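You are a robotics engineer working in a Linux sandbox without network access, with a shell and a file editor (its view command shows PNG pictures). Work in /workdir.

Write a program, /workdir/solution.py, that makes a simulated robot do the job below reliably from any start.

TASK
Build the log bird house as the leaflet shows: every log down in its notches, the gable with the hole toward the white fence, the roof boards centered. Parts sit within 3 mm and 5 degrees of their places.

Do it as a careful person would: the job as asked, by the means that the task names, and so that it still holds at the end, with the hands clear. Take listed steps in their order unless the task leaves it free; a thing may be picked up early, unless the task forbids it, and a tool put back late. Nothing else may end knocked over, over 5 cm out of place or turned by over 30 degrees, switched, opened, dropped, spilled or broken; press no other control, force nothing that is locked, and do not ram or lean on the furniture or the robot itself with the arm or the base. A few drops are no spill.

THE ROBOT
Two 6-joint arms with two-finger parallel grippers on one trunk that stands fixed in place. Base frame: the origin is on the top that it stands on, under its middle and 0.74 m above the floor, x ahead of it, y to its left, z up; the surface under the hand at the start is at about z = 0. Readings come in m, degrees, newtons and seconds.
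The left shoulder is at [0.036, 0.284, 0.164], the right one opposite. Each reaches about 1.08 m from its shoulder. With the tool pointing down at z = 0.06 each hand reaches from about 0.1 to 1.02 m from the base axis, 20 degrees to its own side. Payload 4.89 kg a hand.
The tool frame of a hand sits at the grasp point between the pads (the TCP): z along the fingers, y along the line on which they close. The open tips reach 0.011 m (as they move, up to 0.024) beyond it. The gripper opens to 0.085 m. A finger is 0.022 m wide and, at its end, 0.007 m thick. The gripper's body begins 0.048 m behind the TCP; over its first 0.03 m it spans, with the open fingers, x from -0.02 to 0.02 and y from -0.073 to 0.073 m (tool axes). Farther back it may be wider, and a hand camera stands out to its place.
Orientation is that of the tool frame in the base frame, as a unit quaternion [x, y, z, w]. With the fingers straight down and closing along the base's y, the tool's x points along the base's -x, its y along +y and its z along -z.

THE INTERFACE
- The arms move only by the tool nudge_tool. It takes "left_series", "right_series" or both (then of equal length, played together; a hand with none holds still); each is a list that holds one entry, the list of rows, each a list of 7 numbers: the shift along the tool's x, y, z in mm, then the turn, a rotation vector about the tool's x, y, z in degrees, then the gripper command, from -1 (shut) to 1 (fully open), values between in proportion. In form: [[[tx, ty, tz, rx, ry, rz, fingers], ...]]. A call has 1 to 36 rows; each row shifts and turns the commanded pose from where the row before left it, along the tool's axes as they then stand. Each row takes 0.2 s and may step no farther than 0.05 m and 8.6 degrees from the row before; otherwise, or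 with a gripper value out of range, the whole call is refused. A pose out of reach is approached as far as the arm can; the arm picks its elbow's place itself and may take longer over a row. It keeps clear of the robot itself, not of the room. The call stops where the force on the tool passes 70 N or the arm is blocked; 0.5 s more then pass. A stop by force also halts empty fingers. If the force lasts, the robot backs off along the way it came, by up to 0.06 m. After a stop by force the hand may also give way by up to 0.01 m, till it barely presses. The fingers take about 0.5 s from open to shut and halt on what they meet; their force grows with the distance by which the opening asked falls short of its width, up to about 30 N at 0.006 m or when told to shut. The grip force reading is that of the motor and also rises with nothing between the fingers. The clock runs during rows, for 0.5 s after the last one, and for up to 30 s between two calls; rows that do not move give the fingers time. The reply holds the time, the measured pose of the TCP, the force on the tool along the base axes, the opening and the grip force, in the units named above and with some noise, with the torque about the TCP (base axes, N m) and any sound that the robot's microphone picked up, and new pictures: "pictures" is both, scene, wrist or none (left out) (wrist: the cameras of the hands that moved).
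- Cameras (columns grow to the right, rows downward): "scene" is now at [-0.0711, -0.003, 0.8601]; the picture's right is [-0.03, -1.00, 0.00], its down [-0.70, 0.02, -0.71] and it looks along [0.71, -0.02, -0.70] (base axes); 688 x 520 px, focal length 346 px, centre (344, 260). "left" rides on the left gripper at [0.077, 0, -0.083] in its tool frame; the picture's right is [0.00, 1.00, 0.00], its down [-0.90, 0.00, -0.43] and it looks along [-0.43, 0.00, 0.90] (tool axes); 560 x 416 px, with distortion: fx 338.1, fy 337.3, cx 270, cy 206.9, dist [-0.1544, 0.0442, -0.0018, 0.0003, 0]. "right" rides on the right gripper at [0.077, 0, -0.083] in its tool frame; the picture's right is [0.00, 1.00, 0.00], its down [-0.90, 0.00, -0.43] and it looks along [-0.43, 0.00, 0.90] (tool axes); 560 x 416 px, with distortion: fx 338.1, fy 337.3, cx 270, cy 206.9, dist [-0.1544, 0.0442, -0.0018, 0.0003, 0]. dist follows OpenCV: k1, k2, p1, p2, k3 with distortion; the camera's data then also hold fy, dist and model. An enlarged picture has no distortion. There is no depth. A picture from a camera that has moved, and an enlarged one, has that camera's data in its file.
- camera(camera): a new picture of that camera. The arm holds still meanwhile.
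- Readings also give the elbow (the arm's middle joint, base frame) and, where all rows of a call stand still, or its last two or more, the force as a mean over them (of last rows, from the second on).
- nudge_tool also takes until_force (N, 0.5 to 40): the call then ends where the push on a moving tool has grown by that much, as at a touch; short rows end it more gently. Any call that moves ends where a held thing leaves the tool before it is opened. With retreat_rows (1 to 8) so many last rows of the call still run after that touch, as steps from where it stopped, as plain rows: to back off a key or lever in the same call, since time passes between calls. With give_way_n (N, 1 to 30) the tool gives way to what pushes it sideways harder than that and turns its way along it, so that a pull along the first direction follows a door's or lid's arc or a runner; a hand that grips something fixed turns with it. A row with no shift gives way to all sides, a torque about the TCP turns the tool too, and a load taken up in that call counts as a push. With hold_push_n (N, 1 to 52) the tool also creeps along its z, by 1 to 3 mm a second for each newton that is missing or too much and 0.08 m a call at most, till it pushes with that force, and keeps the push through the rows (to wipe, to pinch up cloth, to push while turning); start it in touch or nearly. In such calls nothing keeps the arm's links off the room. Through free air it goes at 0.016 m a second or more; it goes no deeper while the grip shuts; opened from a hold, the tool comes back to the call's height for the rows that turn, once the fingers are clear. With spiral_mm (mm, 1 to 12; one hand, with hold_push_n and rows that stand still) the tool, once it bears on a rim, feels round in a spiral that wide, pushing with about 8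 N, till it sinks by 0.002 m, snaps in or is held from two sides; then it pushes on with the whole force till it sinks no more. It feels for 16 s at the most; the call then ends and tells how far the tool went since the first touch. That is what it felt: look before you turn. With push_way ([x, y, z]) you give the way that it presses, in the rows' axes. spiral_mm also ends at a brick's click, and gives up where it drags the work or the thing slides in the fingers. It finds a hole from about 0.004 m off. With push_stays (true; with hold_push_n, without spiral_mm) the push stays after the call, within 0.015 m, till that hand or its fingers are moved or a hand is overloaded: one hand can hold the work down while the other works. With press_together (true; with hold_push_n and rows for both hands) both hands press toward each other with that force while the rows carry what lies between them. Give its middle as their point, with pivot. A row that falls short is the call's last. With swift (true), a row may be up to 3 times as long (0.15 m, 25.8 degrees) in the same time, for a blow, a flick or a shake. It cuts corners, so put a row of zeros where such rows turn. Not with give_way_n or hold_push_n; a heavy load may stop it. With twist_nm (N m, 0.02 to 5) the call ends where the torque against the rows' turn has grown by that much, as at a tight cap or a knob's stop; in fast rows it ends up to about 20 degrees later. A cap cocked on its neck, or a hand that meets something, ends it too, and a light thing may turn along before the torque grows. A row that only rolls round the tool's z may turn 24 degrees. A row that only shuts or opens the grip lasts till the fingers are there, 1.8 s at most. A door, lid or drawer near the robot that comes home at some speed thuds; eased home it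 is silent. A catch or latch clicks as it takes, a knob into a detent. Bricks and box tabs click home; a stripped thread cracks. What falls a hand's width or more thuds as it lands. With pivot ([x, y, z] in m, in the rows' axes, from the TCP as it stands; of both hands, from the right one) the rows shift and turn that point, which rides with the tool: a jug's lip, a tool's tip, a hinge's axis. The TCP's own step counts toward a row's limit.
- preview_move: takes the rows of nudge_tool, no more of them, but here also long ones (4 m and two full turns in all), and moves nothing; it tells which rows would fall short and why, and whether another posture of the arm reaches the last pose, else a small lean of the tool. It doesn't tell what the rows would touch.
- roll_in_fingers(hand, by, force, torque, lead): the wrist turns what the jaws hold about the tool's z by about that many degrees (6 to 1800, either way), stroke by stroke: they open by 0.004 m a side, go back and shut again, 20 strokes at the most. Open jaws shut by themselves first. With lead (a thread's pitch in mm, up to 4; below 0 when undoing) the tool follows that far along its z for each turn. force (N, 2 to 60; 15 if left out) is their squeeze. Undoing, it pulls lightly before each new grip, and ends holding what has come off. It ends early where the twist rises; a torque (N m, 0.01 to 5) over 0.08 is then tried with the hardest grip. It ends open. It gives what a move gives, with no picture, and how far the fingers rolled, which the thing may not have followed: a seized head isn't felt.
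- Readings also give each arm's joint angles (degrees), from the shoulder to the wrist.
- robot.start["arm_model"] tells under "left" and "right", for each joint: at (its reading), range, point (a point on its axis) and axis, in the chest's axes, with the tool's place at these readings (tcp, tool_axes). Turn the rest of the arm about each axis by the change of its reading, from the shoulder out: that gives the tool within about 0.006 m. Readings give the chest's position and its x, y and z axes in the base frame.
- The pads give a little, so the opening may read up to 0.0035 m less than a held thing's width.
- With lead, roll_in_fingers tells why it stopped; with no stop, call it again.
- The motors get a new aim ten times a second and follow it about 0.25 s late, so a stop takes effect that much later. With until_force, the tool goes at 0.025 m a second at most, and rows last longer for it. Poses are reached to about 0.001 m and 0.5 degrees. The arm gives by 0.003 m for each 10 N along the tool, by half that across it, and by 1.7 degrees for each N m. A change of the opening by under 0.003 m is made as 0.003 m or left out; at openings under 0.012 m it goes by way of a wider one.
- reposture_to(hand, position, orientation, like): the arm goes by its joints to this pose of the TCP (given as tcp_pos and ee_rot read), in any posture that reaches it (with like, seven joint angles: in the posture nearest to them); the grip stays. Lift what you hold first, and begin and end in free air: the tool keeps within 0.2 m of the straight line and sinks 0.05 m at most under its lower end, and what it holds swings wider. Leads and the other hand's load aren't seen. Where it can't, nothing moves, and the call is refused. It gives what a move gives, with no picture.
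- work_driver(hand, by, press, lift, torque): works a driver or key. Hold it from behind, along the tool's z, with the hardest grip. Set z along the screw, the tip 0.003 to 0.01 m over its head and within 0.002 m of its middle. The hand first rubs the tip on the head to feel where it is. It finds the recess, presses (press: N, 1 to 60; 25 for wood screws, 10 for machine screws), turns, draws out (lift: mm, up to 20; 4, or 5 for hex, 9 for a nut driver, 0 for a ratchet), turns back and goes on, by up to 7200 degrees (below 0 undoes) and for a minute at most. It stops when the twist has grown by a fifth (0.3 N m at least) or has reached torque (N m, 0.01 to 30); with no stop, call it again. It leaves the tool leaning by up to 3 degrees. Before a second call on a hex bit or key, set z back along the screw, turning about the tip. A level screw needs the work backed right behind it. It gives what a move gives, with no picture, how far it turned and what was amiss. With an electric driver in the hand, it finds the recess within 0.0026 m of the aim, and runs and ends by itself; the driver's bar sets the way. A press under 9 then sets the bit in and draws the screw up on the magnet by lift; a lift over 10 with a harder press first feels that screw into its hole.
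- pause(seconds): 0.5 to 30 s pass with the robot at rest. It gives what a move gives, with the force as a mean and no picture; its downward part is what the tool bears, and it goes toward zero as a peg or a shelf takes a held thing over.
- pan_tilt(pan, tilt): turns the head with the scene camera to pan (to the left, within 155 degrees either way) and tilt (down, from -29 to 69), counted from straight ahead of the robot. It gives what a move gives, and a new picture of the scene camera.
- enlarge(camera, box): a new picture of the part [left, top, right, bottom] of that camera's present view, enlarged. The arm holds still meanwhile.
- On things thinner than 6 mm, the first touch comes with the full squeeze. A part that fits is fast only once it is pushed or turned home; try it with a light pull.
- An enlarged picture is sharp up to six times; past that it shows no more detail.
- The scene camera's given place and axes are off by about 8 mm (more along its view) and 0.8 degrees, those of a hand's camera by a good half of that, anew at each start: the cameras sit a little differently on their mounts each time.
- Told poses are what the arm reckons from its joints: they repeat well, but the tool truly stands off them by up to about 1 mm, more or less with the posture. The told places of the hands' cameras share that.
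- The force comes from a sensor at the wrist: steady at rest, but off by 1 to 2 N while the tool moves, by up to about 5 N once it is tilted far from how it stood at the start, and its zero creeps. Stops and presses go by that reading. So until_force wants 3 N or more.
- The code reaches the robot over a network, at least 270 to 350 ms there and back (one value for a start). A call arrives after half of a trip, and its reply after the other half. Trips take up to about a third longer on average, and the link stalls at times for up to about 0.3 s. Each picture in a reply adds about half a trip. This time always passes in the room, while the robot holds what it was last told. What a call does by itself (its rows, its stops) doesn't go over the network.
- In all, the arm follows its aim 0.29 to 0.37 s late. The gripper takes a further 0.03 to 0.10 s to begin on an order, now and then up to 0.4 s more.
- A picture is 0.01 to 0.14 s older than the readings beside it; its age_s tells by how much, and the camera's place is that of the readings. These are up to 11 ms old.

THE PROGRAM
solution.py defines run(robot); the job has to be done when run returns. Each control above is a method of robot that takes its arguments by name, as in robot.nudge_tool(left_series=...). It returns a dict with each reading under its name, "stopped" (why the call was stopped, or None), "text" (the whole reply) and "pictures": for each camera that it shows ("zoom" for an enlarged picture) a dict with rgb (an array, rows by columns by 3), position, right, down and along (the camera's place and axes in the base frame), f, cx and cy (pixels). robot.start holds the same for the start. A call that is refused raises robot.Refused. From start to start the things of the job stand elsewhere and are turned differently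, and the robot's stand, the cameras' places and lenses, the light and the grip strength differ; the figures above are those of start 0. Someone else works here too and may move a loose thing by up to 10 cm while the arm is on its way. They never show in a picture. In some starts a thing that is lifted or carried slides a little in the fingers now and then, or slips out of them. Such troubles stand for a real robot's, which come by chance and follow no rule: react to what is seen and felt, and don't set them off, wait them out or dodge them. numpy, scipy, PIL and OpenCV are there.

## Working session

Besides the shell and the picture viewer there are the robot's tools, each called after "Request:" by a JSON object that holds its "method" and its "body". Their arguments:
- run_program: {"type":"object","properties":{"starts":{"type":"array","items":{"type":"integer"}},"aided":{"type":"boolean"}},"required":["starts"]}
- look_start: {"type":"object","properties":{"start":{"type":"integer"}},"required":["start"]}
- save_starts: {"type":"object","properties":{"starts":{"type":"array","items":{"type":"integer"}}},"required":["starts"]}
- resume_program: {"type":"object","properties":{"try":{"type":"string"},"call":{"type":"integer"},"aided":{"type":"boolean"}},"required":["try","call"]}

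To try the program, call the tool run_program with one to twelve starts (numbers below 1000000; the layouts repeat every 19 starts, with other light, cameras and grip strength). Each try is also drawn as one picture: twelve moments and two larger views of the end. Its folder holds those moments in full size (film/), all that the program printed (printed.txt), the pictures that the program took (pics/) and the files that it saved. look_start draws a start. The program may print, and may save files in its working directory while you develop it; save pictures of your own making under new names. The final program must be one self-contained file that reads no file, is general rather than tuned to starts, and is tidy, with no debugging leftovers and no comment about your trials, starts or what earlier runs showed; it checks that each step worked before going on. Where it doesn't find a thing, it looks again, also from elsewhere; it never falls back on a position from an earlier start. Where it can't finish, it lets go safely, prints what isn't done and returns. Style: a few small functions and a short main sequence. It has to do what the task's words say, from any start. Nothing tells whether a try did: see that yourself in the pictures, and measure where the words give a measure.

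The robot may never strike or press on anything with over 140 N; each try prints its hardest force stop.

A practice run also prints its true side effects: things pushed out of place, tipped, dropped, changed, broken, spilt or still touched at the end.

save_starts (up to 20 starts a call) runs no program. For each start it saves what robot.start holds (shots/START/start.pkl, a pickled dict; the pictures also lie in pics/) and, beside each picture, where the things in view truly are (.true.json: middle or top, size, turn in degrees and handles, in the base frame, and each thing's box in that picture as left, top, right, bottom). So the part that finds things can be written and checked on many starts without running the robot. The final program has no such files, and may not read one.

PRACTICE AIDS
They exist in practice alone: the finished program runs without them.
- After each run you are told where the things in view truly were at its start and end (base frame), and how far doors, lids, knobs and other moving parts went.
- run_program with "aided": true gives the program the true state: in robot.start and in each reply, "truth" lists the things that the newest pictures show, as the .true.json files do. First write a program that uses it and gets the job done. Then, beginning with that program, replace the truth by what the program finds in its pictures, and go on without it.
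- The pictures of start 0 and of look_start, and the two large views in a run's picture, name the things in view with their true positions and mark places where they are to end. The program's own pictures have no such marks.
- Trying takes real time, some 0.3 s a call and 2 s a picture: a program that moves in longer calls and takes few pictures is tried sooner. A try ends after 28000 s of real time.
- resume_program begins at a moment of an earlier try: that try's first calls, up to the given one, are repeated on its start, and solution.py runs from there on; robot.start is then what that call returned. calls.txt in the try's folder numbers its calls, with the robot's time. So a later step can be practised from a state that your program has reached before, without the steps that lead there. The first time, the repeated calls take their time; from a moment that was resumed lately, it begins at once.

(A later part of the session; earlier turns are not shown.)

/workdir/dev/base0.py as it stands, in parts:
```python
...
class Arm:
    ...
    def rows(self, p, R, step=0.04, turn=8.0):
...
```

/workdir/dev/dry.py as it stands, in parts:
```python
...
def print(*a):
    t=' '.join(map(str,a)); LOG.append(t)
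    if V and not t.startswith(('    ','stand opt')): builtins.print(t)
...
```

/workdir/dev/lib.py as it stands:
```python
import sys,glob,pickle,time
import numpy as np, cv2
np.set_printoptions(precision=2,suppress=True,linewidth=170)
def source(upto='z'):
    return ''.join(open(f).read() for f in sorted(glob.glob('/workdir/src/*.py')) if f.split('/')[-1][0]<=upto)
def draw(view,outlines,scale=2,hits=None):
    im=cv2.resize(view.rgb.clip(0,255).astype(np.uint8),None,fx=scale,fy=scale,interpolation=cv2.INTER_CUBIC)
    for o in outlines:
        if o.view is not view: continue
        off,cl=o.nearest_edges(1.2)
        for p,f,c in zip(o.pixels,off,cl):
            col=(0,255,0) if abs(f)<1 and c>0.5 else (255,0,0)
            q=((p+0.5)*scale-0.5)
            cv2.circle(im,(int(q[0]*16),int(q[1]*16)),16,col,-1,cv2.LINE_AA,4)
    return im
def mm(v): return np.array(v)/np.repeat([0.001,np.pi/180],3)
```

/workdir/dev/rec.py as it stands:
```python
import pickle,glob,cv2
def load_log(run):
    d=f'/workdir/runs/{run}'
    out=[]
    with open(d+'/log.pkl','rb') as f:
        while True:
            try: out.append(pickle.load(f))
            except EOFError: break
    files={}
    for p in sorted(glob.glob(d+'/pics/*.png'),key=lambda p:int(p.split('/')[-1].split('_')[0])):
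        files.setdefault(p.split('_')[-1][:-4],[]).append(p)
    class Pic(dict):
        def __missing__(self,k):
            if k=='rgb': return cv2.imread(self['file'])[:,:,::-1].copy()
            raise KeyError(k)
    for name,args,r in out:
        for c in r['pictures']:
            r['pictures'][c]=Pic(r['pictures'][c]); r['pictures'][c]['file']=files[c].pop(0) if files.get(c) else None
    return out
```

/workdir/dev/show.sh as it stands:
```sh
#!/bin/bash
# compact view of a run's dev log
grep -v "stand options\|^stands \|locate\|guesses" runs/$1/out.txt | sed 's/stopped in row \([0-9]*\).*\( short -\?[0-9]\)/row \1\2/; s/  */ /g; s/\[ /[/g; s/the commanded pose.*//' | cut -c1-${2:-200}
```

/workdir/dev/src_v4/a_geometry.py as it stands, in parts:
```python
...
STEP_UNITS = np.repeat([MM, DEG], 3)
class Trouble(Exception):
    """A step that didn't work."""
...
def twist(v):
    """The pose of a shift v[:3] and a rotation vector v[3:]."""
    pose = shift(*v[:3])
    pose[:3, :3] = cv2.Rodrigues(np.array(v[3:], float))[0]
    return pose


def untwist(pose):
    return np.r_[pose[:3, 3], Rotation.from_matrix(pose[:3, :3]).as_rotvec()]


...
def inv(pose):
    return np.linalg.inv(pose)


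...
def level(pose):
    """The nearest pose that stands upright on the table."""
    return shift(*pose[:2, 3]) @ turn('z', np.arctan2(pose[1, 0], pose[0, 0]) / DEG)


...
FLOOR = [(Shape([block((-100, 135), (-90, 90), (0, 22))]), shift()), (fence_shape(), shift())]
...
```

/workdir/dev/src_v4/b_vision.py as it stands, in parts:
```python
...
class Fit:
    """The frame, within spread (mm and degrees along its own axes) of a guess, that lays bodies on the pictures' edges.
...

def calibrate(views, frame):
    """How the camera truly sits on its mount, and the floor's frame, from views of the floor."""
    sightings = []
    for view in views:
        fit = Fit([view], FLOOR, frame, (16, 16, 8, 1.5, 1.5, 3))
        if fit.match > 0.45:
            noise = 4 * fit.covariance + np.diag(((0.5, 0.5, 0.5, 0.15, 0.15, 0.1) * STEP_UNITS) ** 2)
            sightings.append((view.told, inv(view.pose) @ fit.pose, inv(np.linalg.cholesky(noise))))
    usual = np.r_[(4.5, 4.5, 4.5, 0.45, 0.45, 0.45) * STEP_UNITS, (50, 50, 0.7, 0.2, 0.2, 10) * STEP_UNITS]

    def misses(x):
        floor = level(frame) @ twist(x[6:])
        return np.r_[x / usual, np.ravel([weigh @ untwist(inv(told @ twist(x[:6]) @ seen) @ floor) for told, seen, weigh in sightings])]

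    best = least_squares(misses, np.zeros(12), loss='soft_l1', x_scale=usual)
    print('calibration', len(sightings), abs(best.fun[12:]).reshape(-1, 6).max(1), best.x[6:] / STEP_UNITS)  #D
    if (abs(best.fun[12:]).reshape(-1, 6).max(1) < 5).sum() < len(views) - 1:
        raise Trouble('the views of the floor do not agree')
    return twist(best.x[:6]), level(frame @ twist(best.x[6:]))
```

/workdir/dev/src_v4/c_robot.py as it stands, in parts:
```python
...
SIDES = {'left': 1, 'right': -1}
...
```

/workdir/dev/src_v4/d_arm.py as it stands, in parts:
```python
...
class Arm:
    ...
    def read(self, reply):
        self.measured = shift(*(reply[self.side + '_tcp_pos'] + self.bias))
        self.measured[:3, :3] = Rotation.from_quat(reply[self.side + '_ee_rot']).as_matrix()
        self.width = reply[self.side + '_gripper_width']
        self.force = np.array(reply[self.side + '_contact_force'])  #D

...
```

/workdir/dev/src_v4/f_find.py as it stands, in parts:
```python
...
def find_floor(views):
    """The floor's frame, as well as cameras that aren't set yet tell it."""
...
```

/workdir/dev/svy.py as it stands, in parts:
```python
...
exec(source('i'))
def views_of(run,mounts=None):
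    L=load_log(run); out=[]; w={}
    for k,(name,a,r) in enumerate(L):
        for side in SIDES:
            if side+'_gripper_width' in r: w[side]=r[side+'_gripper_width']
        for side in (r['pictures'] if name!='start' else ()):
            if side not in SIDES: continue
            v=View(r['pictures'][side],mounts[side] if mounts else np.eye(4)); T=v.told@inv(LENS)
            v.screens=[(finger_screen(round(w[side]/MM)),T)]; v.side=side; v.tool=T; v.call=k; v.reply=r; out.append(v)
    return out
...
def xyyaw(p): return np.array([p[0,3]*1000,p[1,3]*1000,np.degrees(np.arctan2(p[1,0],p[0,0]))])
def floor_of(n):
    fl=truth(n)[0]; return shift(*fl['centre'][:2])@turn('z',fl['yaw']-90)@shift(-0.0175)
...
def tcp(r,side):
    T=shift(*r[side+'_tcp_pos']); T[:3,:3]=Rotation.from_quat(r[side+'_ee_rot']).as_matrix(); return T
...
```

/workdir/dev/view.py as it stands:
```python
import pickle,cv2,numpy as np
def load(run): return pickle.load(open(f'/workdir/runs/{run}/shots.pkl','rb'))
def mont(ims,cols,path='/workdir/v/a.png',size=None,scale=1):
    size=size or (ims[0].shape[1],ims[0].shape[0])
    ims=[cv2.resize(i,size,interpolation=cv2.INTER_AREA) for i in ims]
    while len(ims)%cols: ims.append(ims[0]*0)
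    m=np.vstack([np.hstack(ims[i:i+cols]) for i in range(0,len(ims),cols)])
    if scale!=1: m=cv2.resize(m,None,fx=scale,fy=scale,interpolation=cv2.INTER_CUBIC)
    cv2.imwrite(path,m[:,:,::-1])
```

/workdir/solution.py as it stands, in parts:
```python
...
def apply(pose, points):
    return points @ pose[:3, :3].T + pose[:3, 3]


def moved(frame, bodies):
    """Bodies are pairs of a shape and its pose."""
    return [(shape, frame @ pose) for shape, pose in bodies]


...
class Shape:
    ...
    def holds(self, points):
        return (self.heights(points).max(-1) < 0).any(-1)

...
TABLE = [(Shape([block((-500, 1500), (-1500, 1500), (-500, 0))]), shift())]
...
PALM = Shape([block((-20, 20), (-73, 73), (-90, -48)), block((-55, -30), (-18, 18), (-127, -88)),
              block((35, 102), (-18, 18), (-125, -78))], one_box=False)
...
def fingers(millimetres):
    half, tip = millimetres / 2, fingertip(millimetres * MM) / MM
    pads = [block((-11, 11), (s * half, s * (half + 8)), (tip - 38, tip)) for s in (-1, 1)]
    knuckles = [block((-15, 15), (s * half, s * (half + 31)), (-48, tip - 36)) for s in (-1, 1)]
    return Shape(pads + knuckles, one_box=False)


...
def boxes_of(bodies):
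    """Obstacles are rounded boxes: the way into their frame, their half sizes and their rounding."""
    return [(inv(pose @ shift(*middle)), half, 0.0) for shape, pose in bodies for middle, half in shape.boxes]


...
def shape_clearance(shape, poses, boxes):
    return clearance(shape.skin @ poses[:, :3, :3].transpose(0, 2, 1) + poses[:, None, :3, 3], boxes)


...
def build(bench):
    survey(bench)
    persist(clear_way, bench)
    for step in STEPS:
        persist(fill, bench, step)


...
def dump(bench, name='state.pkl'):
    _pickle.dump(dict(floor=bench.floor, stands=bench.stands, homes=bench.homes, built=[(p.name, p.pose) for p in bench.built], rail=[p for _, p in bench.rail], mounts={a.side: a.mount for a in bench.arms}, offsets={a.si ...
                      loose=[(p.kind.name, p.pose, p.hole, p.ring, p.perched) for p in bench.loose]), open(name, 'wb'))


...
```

```bash
cd /workdir; cat > /tmp/a.py <<'E'
exec(open('/workdir/dev/svy.py').read())
vs=views_of('018_start30')
print([(v.side,v.call) for v in vs])
fl=floor_of(11); print(xyyaw(fl))
f0=find_floor(vs[2:4]); print('found',xyyaw(f0))
ims=[]
for v in vs[4:]:
    f=Fit([v],FLOOR,f0,(16,16,8,1.5,1.5,3)); print(v.side,v.call,round(f.match,2),untwist(inv(fl)@f.pose)/STEP_UNITS)
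    ims.append(draw(v,f.outlines,1))
mont(ims,3,scale=1)
E
python3 /tmp/a.py
```

```text
[('left', 2), ('right', 5), ('left', 8), ('right', 11), ('left', 14), ('left', 16), ('left', 18), ('left', 20), ('left', 22), ('left', 24)]
[809.51 -93.61   2.  ]
found [ 820.11 -102.6     1.11]
left 14 0.68 [ 7.74 -2.81  9.22  0.29  1.86 -0.33]
left 16 0.76 [ 7.1   5.56  7.11 -0.01 -0.38 -0.56]
left 18 0.54 [10.21  5.58  8.01 -0.01 -0.47 -0.64]
left 20 0.73 [ 6.74 -6.7   7.23 -1.13  0.91 -1.25]
left 22 0.74 [-1.89 -7.45  5.06 -0.08  0.4  -0.67]
left 24 0.71 [-5.34 -0.01  7.84  0.01  0.07 -0.71]
```

View /workdir/v/a.png

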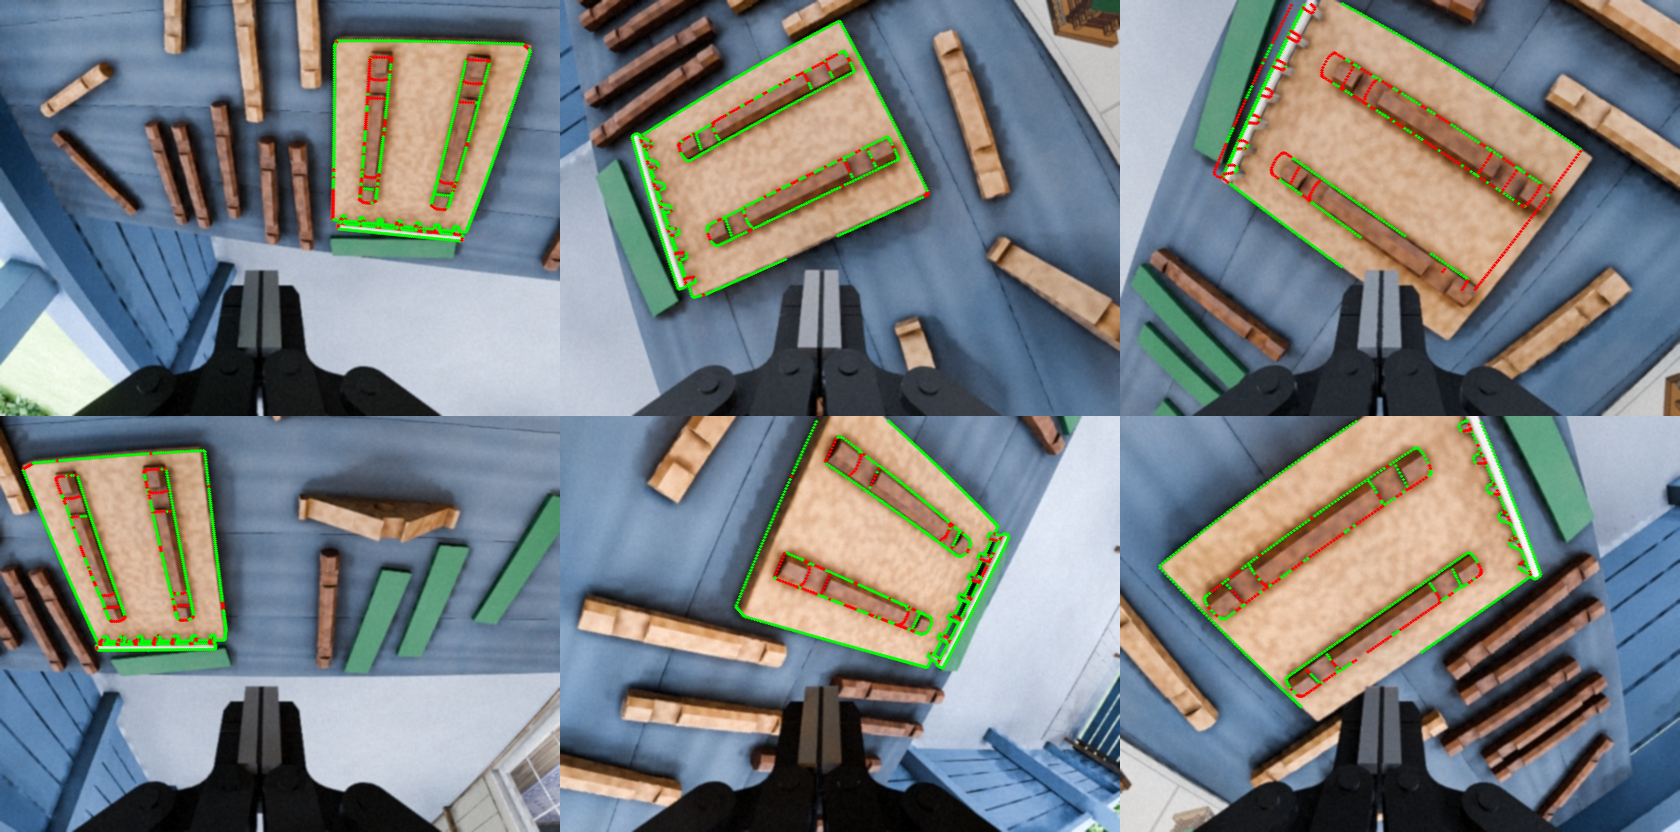

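```bash
cd /workdir; bash dev/show.sh 018_start33 170 | sed -n '/long log in layer 1 call 256/,/set down \[620. 40/p'; echo ======; bash dev/show.sh 018_start37 170 | grep -B5 -A4 "missed"; ls runs/018_start33/n0[2-6]*.jpg | xargs -n1 basename | sed 's/.jpg//' | tr '\n' ' '
```

```text
long log in layer 1 call 256
 cost 18.9 
 take right long log [997.4 54.5 77. ] +80/+45 lean 0
 match 0.89 [0.05 0.17 0. -0. 0.01 0.06]
 width 20.1 None
 held 0.89 w 20.1 [0.88 -0.25 0.27 -0. 0.01 0.48]
 set down [770. -240. -60.]
loose 1 16 l [921. -244. -8.] 0.91 | l [934. -177. 2.] 0.90 | l [770. -240. -60.] 0.90 | s [668. -320. 10.] 0.90 | s [642. -259. -5.] 0.89 | s [622. -449. -79.] 0.89
long log in layer 1 call 270
 cost 0.2 
 take right long log [770.5 -240.1 -60. ] +0/+8 lean 0
 match 0.92 [0.59 0.2 0.53 0. -0.01 0.08]
 width 20.1 None
 held 0.88 w 20.1 [-0.28 0.56 0.18 -0. 0.01 -0.04]
 put right long log in layer 1 [0. 45. 44.]
 held 0.79 w 20.1 [0.01 -0.02 0.08 -0. 0.03 -0.01]
 house 0.85 [812.8 30.6 -0.6] [-0.24 0.31 0.02]
 held 0.79 w 20.1 [-0.02 -0.01 0.01 0. 0.03 -0.02]
 house 0.81 [812.8 30.5 -0.6] [-0.09 0.27 -0.02]
 down None short 2.4 [-0.5 -0.2 0.2]
 home short 0.5 [-0.7 0.3 2.8]
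 house 0.82 [812.6 30.3 -0.6] [0.06 0.35 -0.03]
 seated 0.79 off 0.4 [-0.16 -0.17 0.23 -0.01 -0. -0.12]
short log in layer 2 call 286
 cost 0.0 
 take left short log [612.3 -71.2 83.8] +0/+0 lean 0
 match 0.91 [-0.33 -0.17 0.67 0.01 -0.02 0.04]
 width 20.1 None
 held 0.53 w 20.1 [80.85 -0.66 0.04 0. 0. -0.03]
 put left short log in layer 2 [-60. 0. 55.]
 held 0.56 w 20.1 [0.12 0.34 -0.01 -0. -0. 0.2 ]
 house 0.62 [813.9 30.1 -0.3] [0.39 0. 0.05]
 held 0.55 w 20.1 [-0.01 0.1 -0. -0. 0. 0.16]
 house 0.60 [813.8 29.9 -0.2] [0.42 -0.04 0.02]
 [call 299 t=863.0] stopped in row 7 (left hand): the force on the tool changed by as much as was asked; 
 down row 7 short 13.1 [-0.3 -0.1 0.6]
 held 0.55 w 20.1 [-0.03 0.03 0. -0. -0. 0.05]
 house 0.54 [813.8 30.2 -0.2] [0.52 -0.01 0.03]
 [call 302 t=868.3] stopped in row 7 (left hand): the force on the tool changed by as much as was asked; 
 down row 7 short 12.8 [-0.1 0.4 0.3]
 held 0.57 w 20.1 [0.04 0.01 -0.02 -0. -0. 0.04]
 house 0.60 [813.6 30.2 -0.2] [0.45 -0.04 0.03]
 [call 305 t=873.7] stopped in row 8 (left hand): the force on the tool changed by as much as was asked; 
 down row 8 short 13.0 [0.2 -0.4 0.4]
 held 0.55 w 20.1 [0.05 0.03 -0.03 -0. -0. 0.02]
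 house 0.57 [813.8 30.1 -0.2] [0.6 -0.02 0.02]
 held 0.54 w 20.1 [0.02 -0.02 -0.01 -0. 0. -0.04]
 house 0.57 [813.8 30.1 -0.2] [0.38 -0.03 0.02]
 [call 310 t=881.8] stopped in row 7 (left hand): the force on the tool changed by as much as was asked; 
 down row 7 short 12.8 [0. 0.1 0.6]
 held 0.55 w 20.1 [0.1 0.01 -0.05 -0. -0. 0.02]
 house 0.55 [813.6 30.2 -0.2] [0.51 0.01 0.06]
 [call 313 t=887.0] stopped in row 7 (left hand): the force on the tool changed by as much as was asked; 
 down row 7 short 13.0 [-0.4 -0.3 0.1]
 held 0.57 w 20.1 [-0.05 -0.03 -0. -0. -0. -0.01]
 house 0.61 [813.7 29.9 -0.2] [0.54 -0.02 0.07]
 [call 316 t=892.1] stopped in row 6 (left hand): the force on the tool changed by as much as was asked; 
 down row 6 short 14.4 [-0.1 -0.1 0.4]
Looking again: the short log in layer 2 does not go down.
 set down [620. 40. 90.]
======
short log in layer 3 call 272
 cost 0.1 
 take right short log [677. -413.4 10.6] +0/+8 lean 0
 match 0.90 [-0.68 0.21 0.87 -0. -0.01 -0.12]
 width 0.0 None
Looking again: the right hand missed its part.
loose 1 11 s [695. -280. 2.] 0.88 | s [677. -359. 12.] 0.75
short log in layer 3 call 281
 cost 0.1 
 take right short log [695.3 -280.3 2.1] +0/+8 lean 0
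n020_held n021_house n022_house n023_seated n024_take n025_take n026_take n027_take n028_take n029_take n030_held n031_take n032_held n033_held n034_house n035_held n036_house n037_house n038_seated n039_take n040_held n041_held n042_house n043_held n044_house n045_held n046_house n047_held n048_house n049_held n050_house n051_held n052_house n053_held n054_house n055_held n056_house n057_take n058_held n059_held n060_house n061_held n062_house n063_house n064_seated n065_take n066_held n067_held n068_house n069_held 
```

```bash
cd /workdir; grep "guesses" runs/018_start33/out.txt | head -9; grep -B3 -A3 "31.15" runs/018_start22/out.txt; python3 - <<'E'
import sys,glob; sys.path.insert(0,'/workdir/dev')
from view import *
import re
def idx(run,pat):
    n=-1
    for l in open(f'/workdir/runs/{run}/out.txt'):
        if re.match(r'    (match|held|house|seated) ',l): n+=1
        if pat in l: return n
k=idx('018_start22','31.15')
L=[('018_start33',i) for i in (25,39,40,41)]+[('018_start22',i) for i in (k,k+1)]
mont([cv2.imread(glob.glob(f'/workdir/runs/{r}/n{i:03d}_*.jpg')[0])[:,:,::-1] for r,i in L],3,scale=0.5)
E
```

```text
      guesses [21. 17. 28. 26. 30. 59. 25. 23. 20.  7. -2.]
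      guesses [-3. -5. -0. 11. 10. 37. 21. 21. 12. -2. -1.]
      guesses [23. 24. 33. 31. 33. 61. 37. 18. 16.  9.  5.]
      guesses [25. 29. 37. 47. 51. 66. 43. 42. 34. 22. 21.]
      guesses [22. 23. 34. 28. 27. 54. 31. 17. 17.  7.  3.]
      guesses [-18. -16.  -7. -12. -10.  -7. -10.  -5.  -1.  -4.   1.]
      guesses [13. 13. 13.  5. 20. 53. 16. 15.  6.  8. -2.]
      guesses [20. 20. 22. 23. 23. 53. 26. 27. 17.  1.  2.]
      guesses [22. 25. 31. 33. 35. 60. 34. 16. 18. 10.  4.]
    width 19.9 None
      guesses [-26. -36. -20. -18. -21.  -9. -16.  -3.  -6. -11. -10.]
      locate -3 3 [-0.04 -0.2  -1.55  0.   -1.09 -0.24]
    held 0.46 w 19.9 [31.15 -0.34 -0.14  0.   -0.01 -0.32]
  put left plain gable [-60.   0.  88.]
      locate -15 -22 [-2.93 -0.42 -3.81  0.01  6.98 -0.47]
    held 0.31 w 20.8 [ 2.73 -0.46 -0.05  0.01 -0.   -1.24]
```

View /workdir/v/a.png

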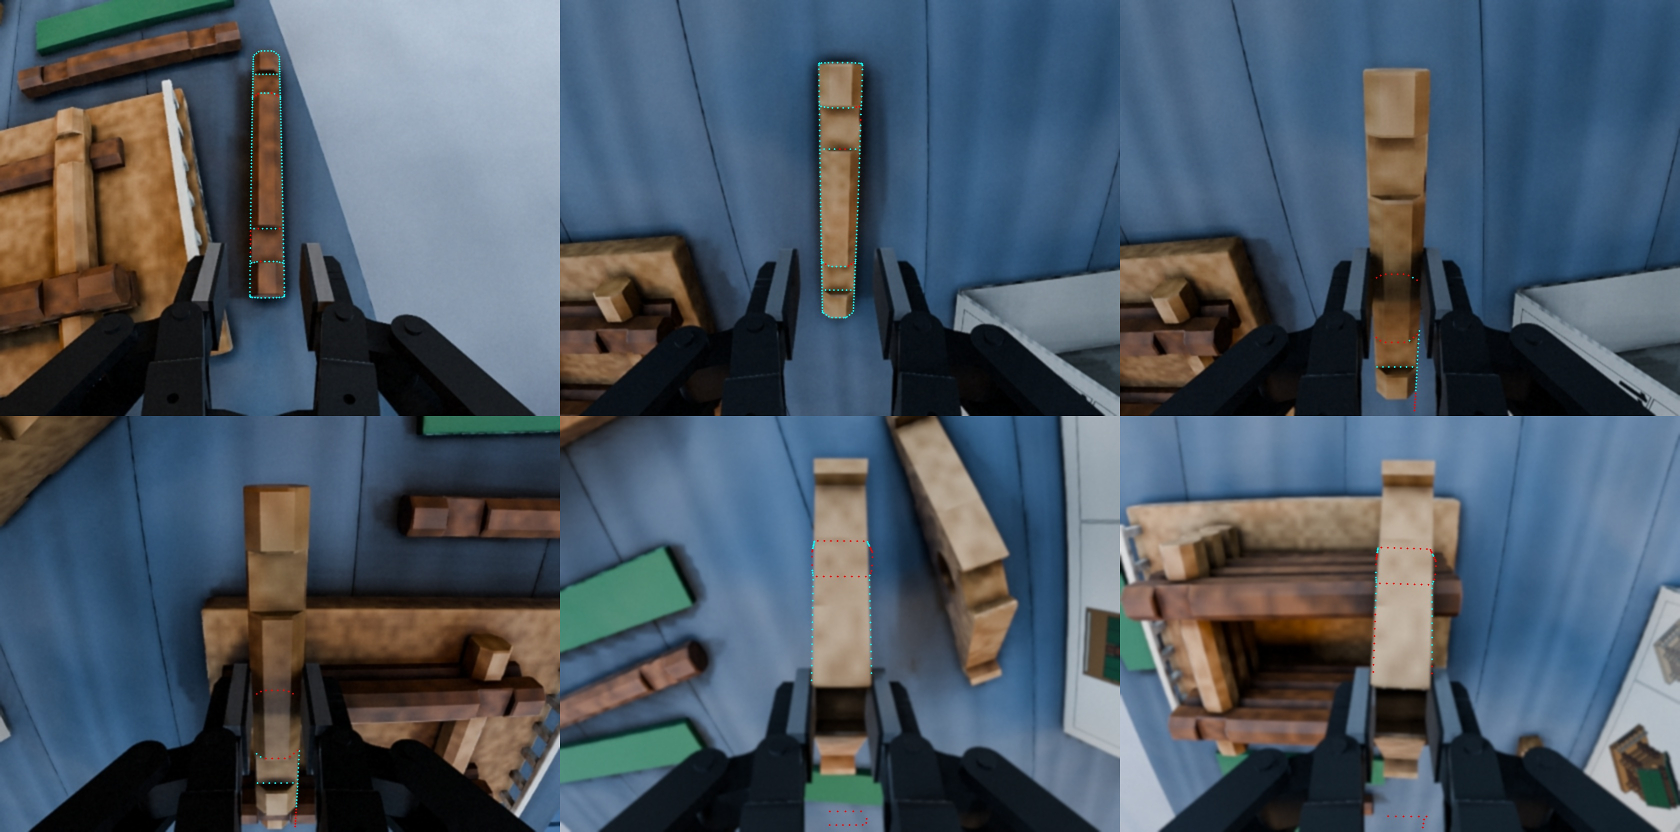

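```bash
cd /workdir
cat > dev/replay.py <<'E'
# replays a run's own solution.py against its log, and saves the inputs of see_hold
import sys,os,tempfile; sys.path.insert(0,'/workdir/dev')
from rec import *
import numpy as np
run=sys.argv[1]; L=load_log(run); os.chdir(tempfile.mkdtemp())
class Done(BaseException): pass
class Robot:
    Refused=type('Refused',(Exception,),{}); start=L[0][2]; n=0
    def nudge_tool(s,**a):
        s.n+=1
        if s.n>=len(L) or set(a)!=set(L[s.n][1]): raise Done
        return L[s.n][2]
G={}; exec(open(f'/workdir/runs/{run}/solution.py').read(),G); R=Robot(); out=[]
G['note']=lambda *a:None; G['_print']=lambda *a:None
sh=G['see_hold']
def see_hold(arm,fresh=False):
    rec=dict(side=arm.side,kind=arm.part.kind.name,hold=arm.hold.copy(),fresh=fresh,mount=arm.mount,offset=arm.offset,call=R.n+1)
    out.append(rec)
    try: return sh(arm,fresh)
    finally: rec.update(after=arm.hold.copy(),width=arm.width)
G['see_hold']=see_hold
try: G['run'](R)
except Done: print('diverged at',R.n)
pickle.dump(out,open(f'/workdir/runs/{run}/holds.pkl','wb')); print(run,R.n,len(L),len(out))
E
export OMP_NUM_THREADS=1; ( for r in 018_start33 018_start23 017_start11 018_start20; do python3 dev/replay.py $r; done > v/rep_a.txt 2>&1 & ) ; cat > /tmp/a.py <<'E'
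exec(open('/workdir/dev/svy.py').read())
L=load_log('018_start33'); S=pickle.load(open('/workdir/runs/018_start33/state214.pkl','rb'))
for k in (217,218,219,220,221,233,247,259,260,261,262):
    n,a,r=L[k]; rows=np.array(a['right_series'][0]); T=tcp(r,'right')
    print(k,r['t'],T[:3,3]*1000,T[:3,2],r['right_contact_force'],len(rows),rows[:,:6].sum(0),(r['stopped'] or '')[:18],r['right_joint angles'][3], 'tip z %.1f'%(apply(T,np.concatenate(fingers(30).solids))[:,2].min()*1000))
T=tcp(L[219][2],'right'); bx=boxes_of(moved(S['floor'],FLOOR))
for nm,sh in (('fingers',fingers(30)),('palm',PALM)): print(nm,[round(shape_clearance(sh,T[None],[b])[0]*1000,1) for b in bx+boxes_of(TABLE)])
print(L[219][2]['text'])
E
python3 /tmp/a.py
```

```text
217 636.2 [974.  -43.2  94.6] [ 0.16  0.69 -0.71] [-1.2, -0.1, 2.0] 1 [0. 0. 0. 0. 0. 0.]  24.7 tip z 70.1
218 637.8 [975.1 -42.1  95.5] [ 0.16  0.69 -0.71] [-1.1, 0.1, 1.2] 2 [ 1.68  0.75 -0.14  0.07  0.09 -0.22]  23.7 tip z 71.0
219 641.5 [976.1 -42.2  39.6] [ 0.16  0.69 -0.71] [-1.1, 0.5, 1.5] 7 [-45.96  -0.    45.96   0.    -0.    -0.  ] stopped in row 7 ( 25.1 tip z 15.1
220 642.7 [975.7 -42.4  39.9] [ 0.16  0.69 -0.71] [1.9, 0.8, 1.0] 1 [-0.  0. -0. -0. -0.  0.]  25.6 tip z 15.4
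221 644.7 [974.2 -42.5  96.3] [ 0.16  0.69 -0.71] [-1.3, 0.4, 0.9] 5 [ 39.46  -1.17 -40.13   0.01   0.17  -0.26]  24.4 tip z 71.8
233 682.8 [974.8 -43.   41.2] [ 0.16  0.69 -0.71] [0.5, -0.3, 1.4] 7 [-45.96  -0.    45.96  -0.    -0.    -0.  ] stopped in row 7 ( 26.3 tip z 16.8
247 724.5 [976.  -44.6  34.7] [ 0.16  0.69 -0.71] [0.0, -2.1, 2.4] 7 [-45.96  -0.    45.96   0.     0.    -0.  ] stopped in row 7 ( 25.9 tip z 10.3
259 759.8 [974.  -44.7  98.9] [ 0.16  0.69 -0.71] [-1.4, -0.1, 1.6] 1 [0. 0. 0. 0. 0. 0.]  25.0 tip z 74.5
260 761.5 [975.3 -45.3  98.1] [ 0.16  0.69 -0.71] [-1.4, 0.2, 1.5] 2 [-0.45  0.55  0.27  0.12 -0.16  0.05]  24.3 tip z 73.7
261 765.2 [975.1 -45.6  33.8] [ 0.16  0.69 -0.71] [-1.0, 0.5, 2.6] 7 [-45.96  -0.    45.96  -0.    -0.     0.  ]  26.6 tip z 9.4
262 766.6 [975.3 -45.6  33.3] [ 0.15  0.69 -0.71] [-0.6, 0.6, 3.5] 1 [ 0. -0.  0.  0.  0. -0.]  25.8 tip z 8.7
fingers [np.float64(4.2), np.float64(1.8), np.float64(33.1), np.float64(40.0), np.float64(15.1)]
palm [np.float64(39.5), np.float64(34.8), np.float64(40.0), np.float64(40.0), np.float64(40.0)]
t: 641.5
left_tcp_pos: [0.4803, 0.2794, 0.5005]
left_ee_rot: [-0.004, 1.0, 0.001, 0.0]
left_contact_force: [0.2, -0.1, -0.8]
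left_ft_torque: [0.02, -0.01, -0.01]
left_gripper_width: 0.0
left_grip_force: 20.8
left_joint angles: [1.0, -5.0, 0.0, 71.7, 66.7, 90.1, 1.4]
left_elbow: [0.023, 0.4141, 0.587]
right_tcp_pos: [0.9761, -0.0422, 0.0396]
right_ee_rot: [0.725, 0.574, 0.298, -0.238]
right_contact_force: [-1.1, 0.5, 1.5]
right_ft_torque: [-0.18, -0.1, -0.15]
right_gripper_width: 0.0301
right_grip_force: 0.0
right_joint angles: [5.0, 76.7, 0.0, 25.1, 118.9, 47.9, 114.9]
right_elbow: [0.4711, -0.3769, 0.2619]
right joints allow a turn about the tool's z of: [60.0, -290.0]
chest position: [-0.0002, -0.0, 0.164]
chest axes: [[1.0, 0.0, 0.0], [0.0, 1.0, 0.0], [0.0, 0.0, 1.0]]
head pan, tilt: [8.2, 53.8]
stopped in row 7 (right hand): the force on the tool changed by as much as was asked; the commanded pose now lies on the row's line, as far along as the tool got
```

```bash
cd /workdir; python3 - <<'E'
s=open('src/b_vision.py').read()
a=s.index('def calibrate(')
s=s[:a]+'''def calibrate(views, frame):
    """How the camera truly sits on its mount, and the floor's frame, from views of the floor."""
    usual = np.r_[(4.5, 4.5, 4.5, 0.45, 0.45, 0.45) * STEP_UNITS, (50, 50, 0.7, 0.2, 0.2, 10) * STEP_UNITS]
    x = np.zeros(12)

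    def misses(x):
        floor = frame @ twist(x[6:])
        return np.r_[x / usual, np.ravel([weigh @ untwist(inv(told @ twist(x[:6]) @ seen) @ floor) for told, seen, weigh in sightings])]

    for spread in (20, 8, 4):
        sightings = []
        for view in views:
            view.pose = view.told @ twist(x[:6])
            fit = Fit([view], FLOOR, frame @ twist(x[6:]), spread * np.array([1, 1, 0.6, 0.06, 0.06, 0.15]))
            if fit.match > 0.45:
                noise = 4 * fit.covariance + np.diag(((0.5, 0.5, 0.5, 0.15, 0.15, 0.1) * STEP_UNITS) ** 2)
                sightings.append((view.told, inv(view.pose) @ fit.pose, inv(np.linalg.cholesky(noise))))
        x = least_squares(misses, x, loss='soft_l1', x_scale=usual).x
        print('calibration', len(sightings), abs(misses(x)[12:]).reshape(-1, 6).max(1), x / np.tile(STEP_UNITS, 2))  #D
    if (abs(misses(x)[12:]).reshape(-1, 6).max(1) < 3).sum() < max(4, len(views) - 1):
        raise Trouble('the views of the floor do not agree')
    return twist(x[:6]), level(frame @ twist(x[6:]))
'''
open('src/b_vision.py','w').write(s)
E
cat > dev/t_cal2.py <<'E'
exec(open('/workdir/dev/svy.py').read())
for run in sys.argv[1:]:
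    n=int(run.split('start')[1]); vs=views_of(run)[:18]; f0=find_floor(vs[2:4]); print(run,'truth',xyyaw(floor_of(n)),'found',xyyaw(f0))
    for side in SIDES:
        mine=[v for v in vs[4:16] if v.side==side]
        if not mine: continue
        try: m,f0=calibrate(mine,f0); print('   ->',side,xyyaw(f0))
        except Trouble as e: print('   FAIL',e)
E
sed -i 's/^def views_of(run,mounts=None):/def views_of(run,mounts=None,most=18):/; s/^        for side in SIDES:$/        if len(out)>=most: break\n        for side in SIDES:/' dev/svy.py
OMP_NUM_THREADS=1 python3 dev/t_cal2.py 018_start30 018_start20 018_start22 018_start23 | cut -c1-170; cat v/rep_a.txt
```

```text
018_start30 truth [809.51 -93.61   2.  ] found [ 820.11 -102.6     1.11]
calibration 6 [0.67 0.86 0.82 1.36 1.63 0.5 ] [ 2.18 -6.87  5.96  0.04  0.38 -0.13 -8.53  8.83  0.4  -0.07  0.    0.45]
calibration 6 [0.55 0.84 0.75 1.33 1.64 0.53] [ 2.14 -6.87  5.96  0.04  0.39 -0.13 -8.53  8.83  0.4  -0.07  0.    0.45]
calibration 6 [0.37 0.83 0.55 1.22 1.65 0.55] [ 2.14 -6.88  5.97  0.03  0.39 -0.13 -8.53  8.83  0.39 -0.07  0.01  0.45]
   -> left [811.41 -93.94   1.56]
018_start20 truth [859.52  27.92  -3.  ] found [857.91  34.61  -2.87]
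calibration 6 [0.37 0.47 0.33 1.24 0.38 0.44] [-4.25  0.81  0.44 -0.18 -0.35 -0.28  1.99 -6.69 -0.07  0.01 -0.    0.14]
calibration 6 [0.37 0.49 0.31 1.19 0.38 0.4 ] [-4.23  0.72  0.45 -0.19 -0.35 -0.28  2.01 -6.7  -0.07  0.01 -0.01  0.13]
calibration 6 [0.27 0.38 0.32 1.14 0.37 0.41] [-4.22  0.7   0.44 -0.2  -0.35 -0.27  2.01 -6.7  -0.07  0.01 -0.01  0.13]
   -> left [859.58  27.81  -2.73]
calibration 6 [1.18 0.45 0.53 0.7  0.51 1.11] [ 3.17 -1.65  6.47  0.28 -0.29  0.14 -0.1  -1.77 -0.07  0.01  0.04 -0.05]
calibration 6 [0.73 0.38 0.47 0.66 0.44 0.86] [ 3.23 -1.59  6.49  0.29 -0.3   0.16 -0.11 -1.78 -0.09  0.    0.04 -0.07]
calibration 6 [0.78 0.34 0.4  0.66 0.39 0.61] [ 3.25 -1.58  6.5   0.29 -0.31  0.16 -0.11 -1.78 -0.09  0.    0.04 -0.07]
   -> right [859.39  26.04  -2.81]
018_start22 truth [819.51  48.39   2.  ] found [820.07  50.53   2.05]
calibration 6 [0.45 0.69 1.05 1.54 3.93 0.67] [-4.11 -1.82 -2.22  0.08 -0.02  0.05 -1.14 -2.24 -0.    0.05 -0.01 -0.27]
calibration 6 [0.43 0.61 0.92 1.53 0.45 0.34] [-3.64 -1.63 -2.21  0.11 -0.08  0.07 -1.33 -2.24  0.    0.04 -0.05 -0.29]
calibration 6 [0.38 0.64 0.67 1.36 0.48 0.32] [-3.59 -1.65 -2.23  0.11 -0.09  0.07 -1.32 -2.23  0.01  0.04 -0.05 -0.3 ]
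   -> left [818.83  48.25   1.75]
calibration 6 [1.03 0.63 0.8  0.58 0.35 0.55] [ 1.13 -0.47  8.44 -0.23 -0.24  0.13  0.98  0.16 -0.21 -0.08  0.03 -0.02]
calibration 6 [1.08 0.53 0.77 0.6  0.31 0.53] [ 1.16 -0.49  8.45 -0.24 -0.24  0.14  0.97  0.16 -0.22 -0.08  0.03 -0.03]
calibration 6 [1.07 0.47 0.71 0.67 0.28 0.53] [ 1.15 -0.51  8.45 -0.24 -0.24  0.15  0.98  0.16 -0.22 -0.08  0.03 -0.03]
   -> right [819.8   48.44   1.72]
018_start23 truth [836.5  -29.69  -1.  ] found [831.38 -32.58  -1.68]
calibration 6 [0.57 0.67 0.5  1.85 0.58 0.36] [ 3.15  6.25 -9.59 -0.27 -0.04 -0.49  4.72  4.27 -0.1   0.03 -0.01  0.37]
calibration 6 [0.53 0.6  0.45 1.84 0.59 0.37] [ 3.14  6.18 -9.59 -0.28 -0.04 -0.48  4.74  4.28 -0.11  0.04 -0.02  0.37]
calibration 6 [0.54 0.48 0.43 1.74 0.55 0.33] [ 3.15  6.19 -9.59 -0.28 -0.04 -0.48  4.74  4.28 -0.11  0.04 -0.01  0.36]
   -> left [836.25 -28.44  -1.32]
calibration 6 [1.13 0.41 0.72 0.96 0.41 0.9 ] [-0.54 -0.34  4.09 -0.19 -0.06  0.2   0.8  -1.85 -0.22  0.04  0.09 -0.01]
calibration 6 [1.07 0.38 0.73 0.91 0.4  0.91] [-0.54 -0.35  4.08 -0.19 -0.06  0.19  0.8  -1.84 -0.21  0.03  0.1   0.  ]
calibration 6 [1.12 0.34 0.71 0.87 0.4  0.92] [-0.53 -0.36  4.08 -0.19 -0.06  0.2   0.8  -1.84 -0.23  0.03  0.09 -0.01]
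   -> right [837.   -30.3   -1.33]
```

```bash
cd /workdir; ls; wc -l src/* dev/*.py; cat v/rep_a.txt | tail -20; ps aux | grep python | head
```

```text
dev
pics
runs
shots
solution.py
src
start0
v
   208 src/a_geometry.py
   172 src/b_vision.py
   155 src/c_robot.py
   116 src/d_arm.py
   140 src/e_plan.py
   130 src/f_find.py
   233 src/g_bench.py
   172 src/h_choose.py
   228 src/i_work.py
    71 src/j_main.py
    58 dev/base0.py
    24 dev/boards.py
     7 dev/build.py
    30 dev/card.py
    29 dev/card2.py
    85 dev/dry.py
    22 dev/far.py
    32 dev/feas.py
    30 dev/feas2.py
    24 dev/feas3.py
     7 dev/feas4.py
    20 dev/feas5.py
     7 dev/feas6.py
    37 dev/flib.py
    17 dev/hits.py
    79 dev/hook.py
    33 dev/kin0.py
    16 dev/lib.py
    42 dev/lift0.py
    47 dev/main0.py
    38 dev/main1.py
    21 dev/maps.py
     4 dev/mn.py
    30 dev/probe.py
     7 dev/prof.py
    19 dev/rec.py
    24 dev/replay.py
    28 dev/resume.py
    24 dev/survey0.py
    27 dev/svy.py
     9 dev/t1.py
    16 dev/t2.py
    16 dev/t3.py
    18 dev/t_cal.py
     8 dev/t_cal2.py
    38 dev/t_dim.py
    34 dev/t_dim2.py
    19 dev/t_find.py
    10 dev/t_stand.py
    12 dev/tt.py
     9 dev/view.py
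    27 dev/why.py
  2709 total
018_start33 704 705 74
018_start23 482 483 59
agent     6952  0.0  0.0   4320  2660 ?        S    16:13   0:00 grep python
```

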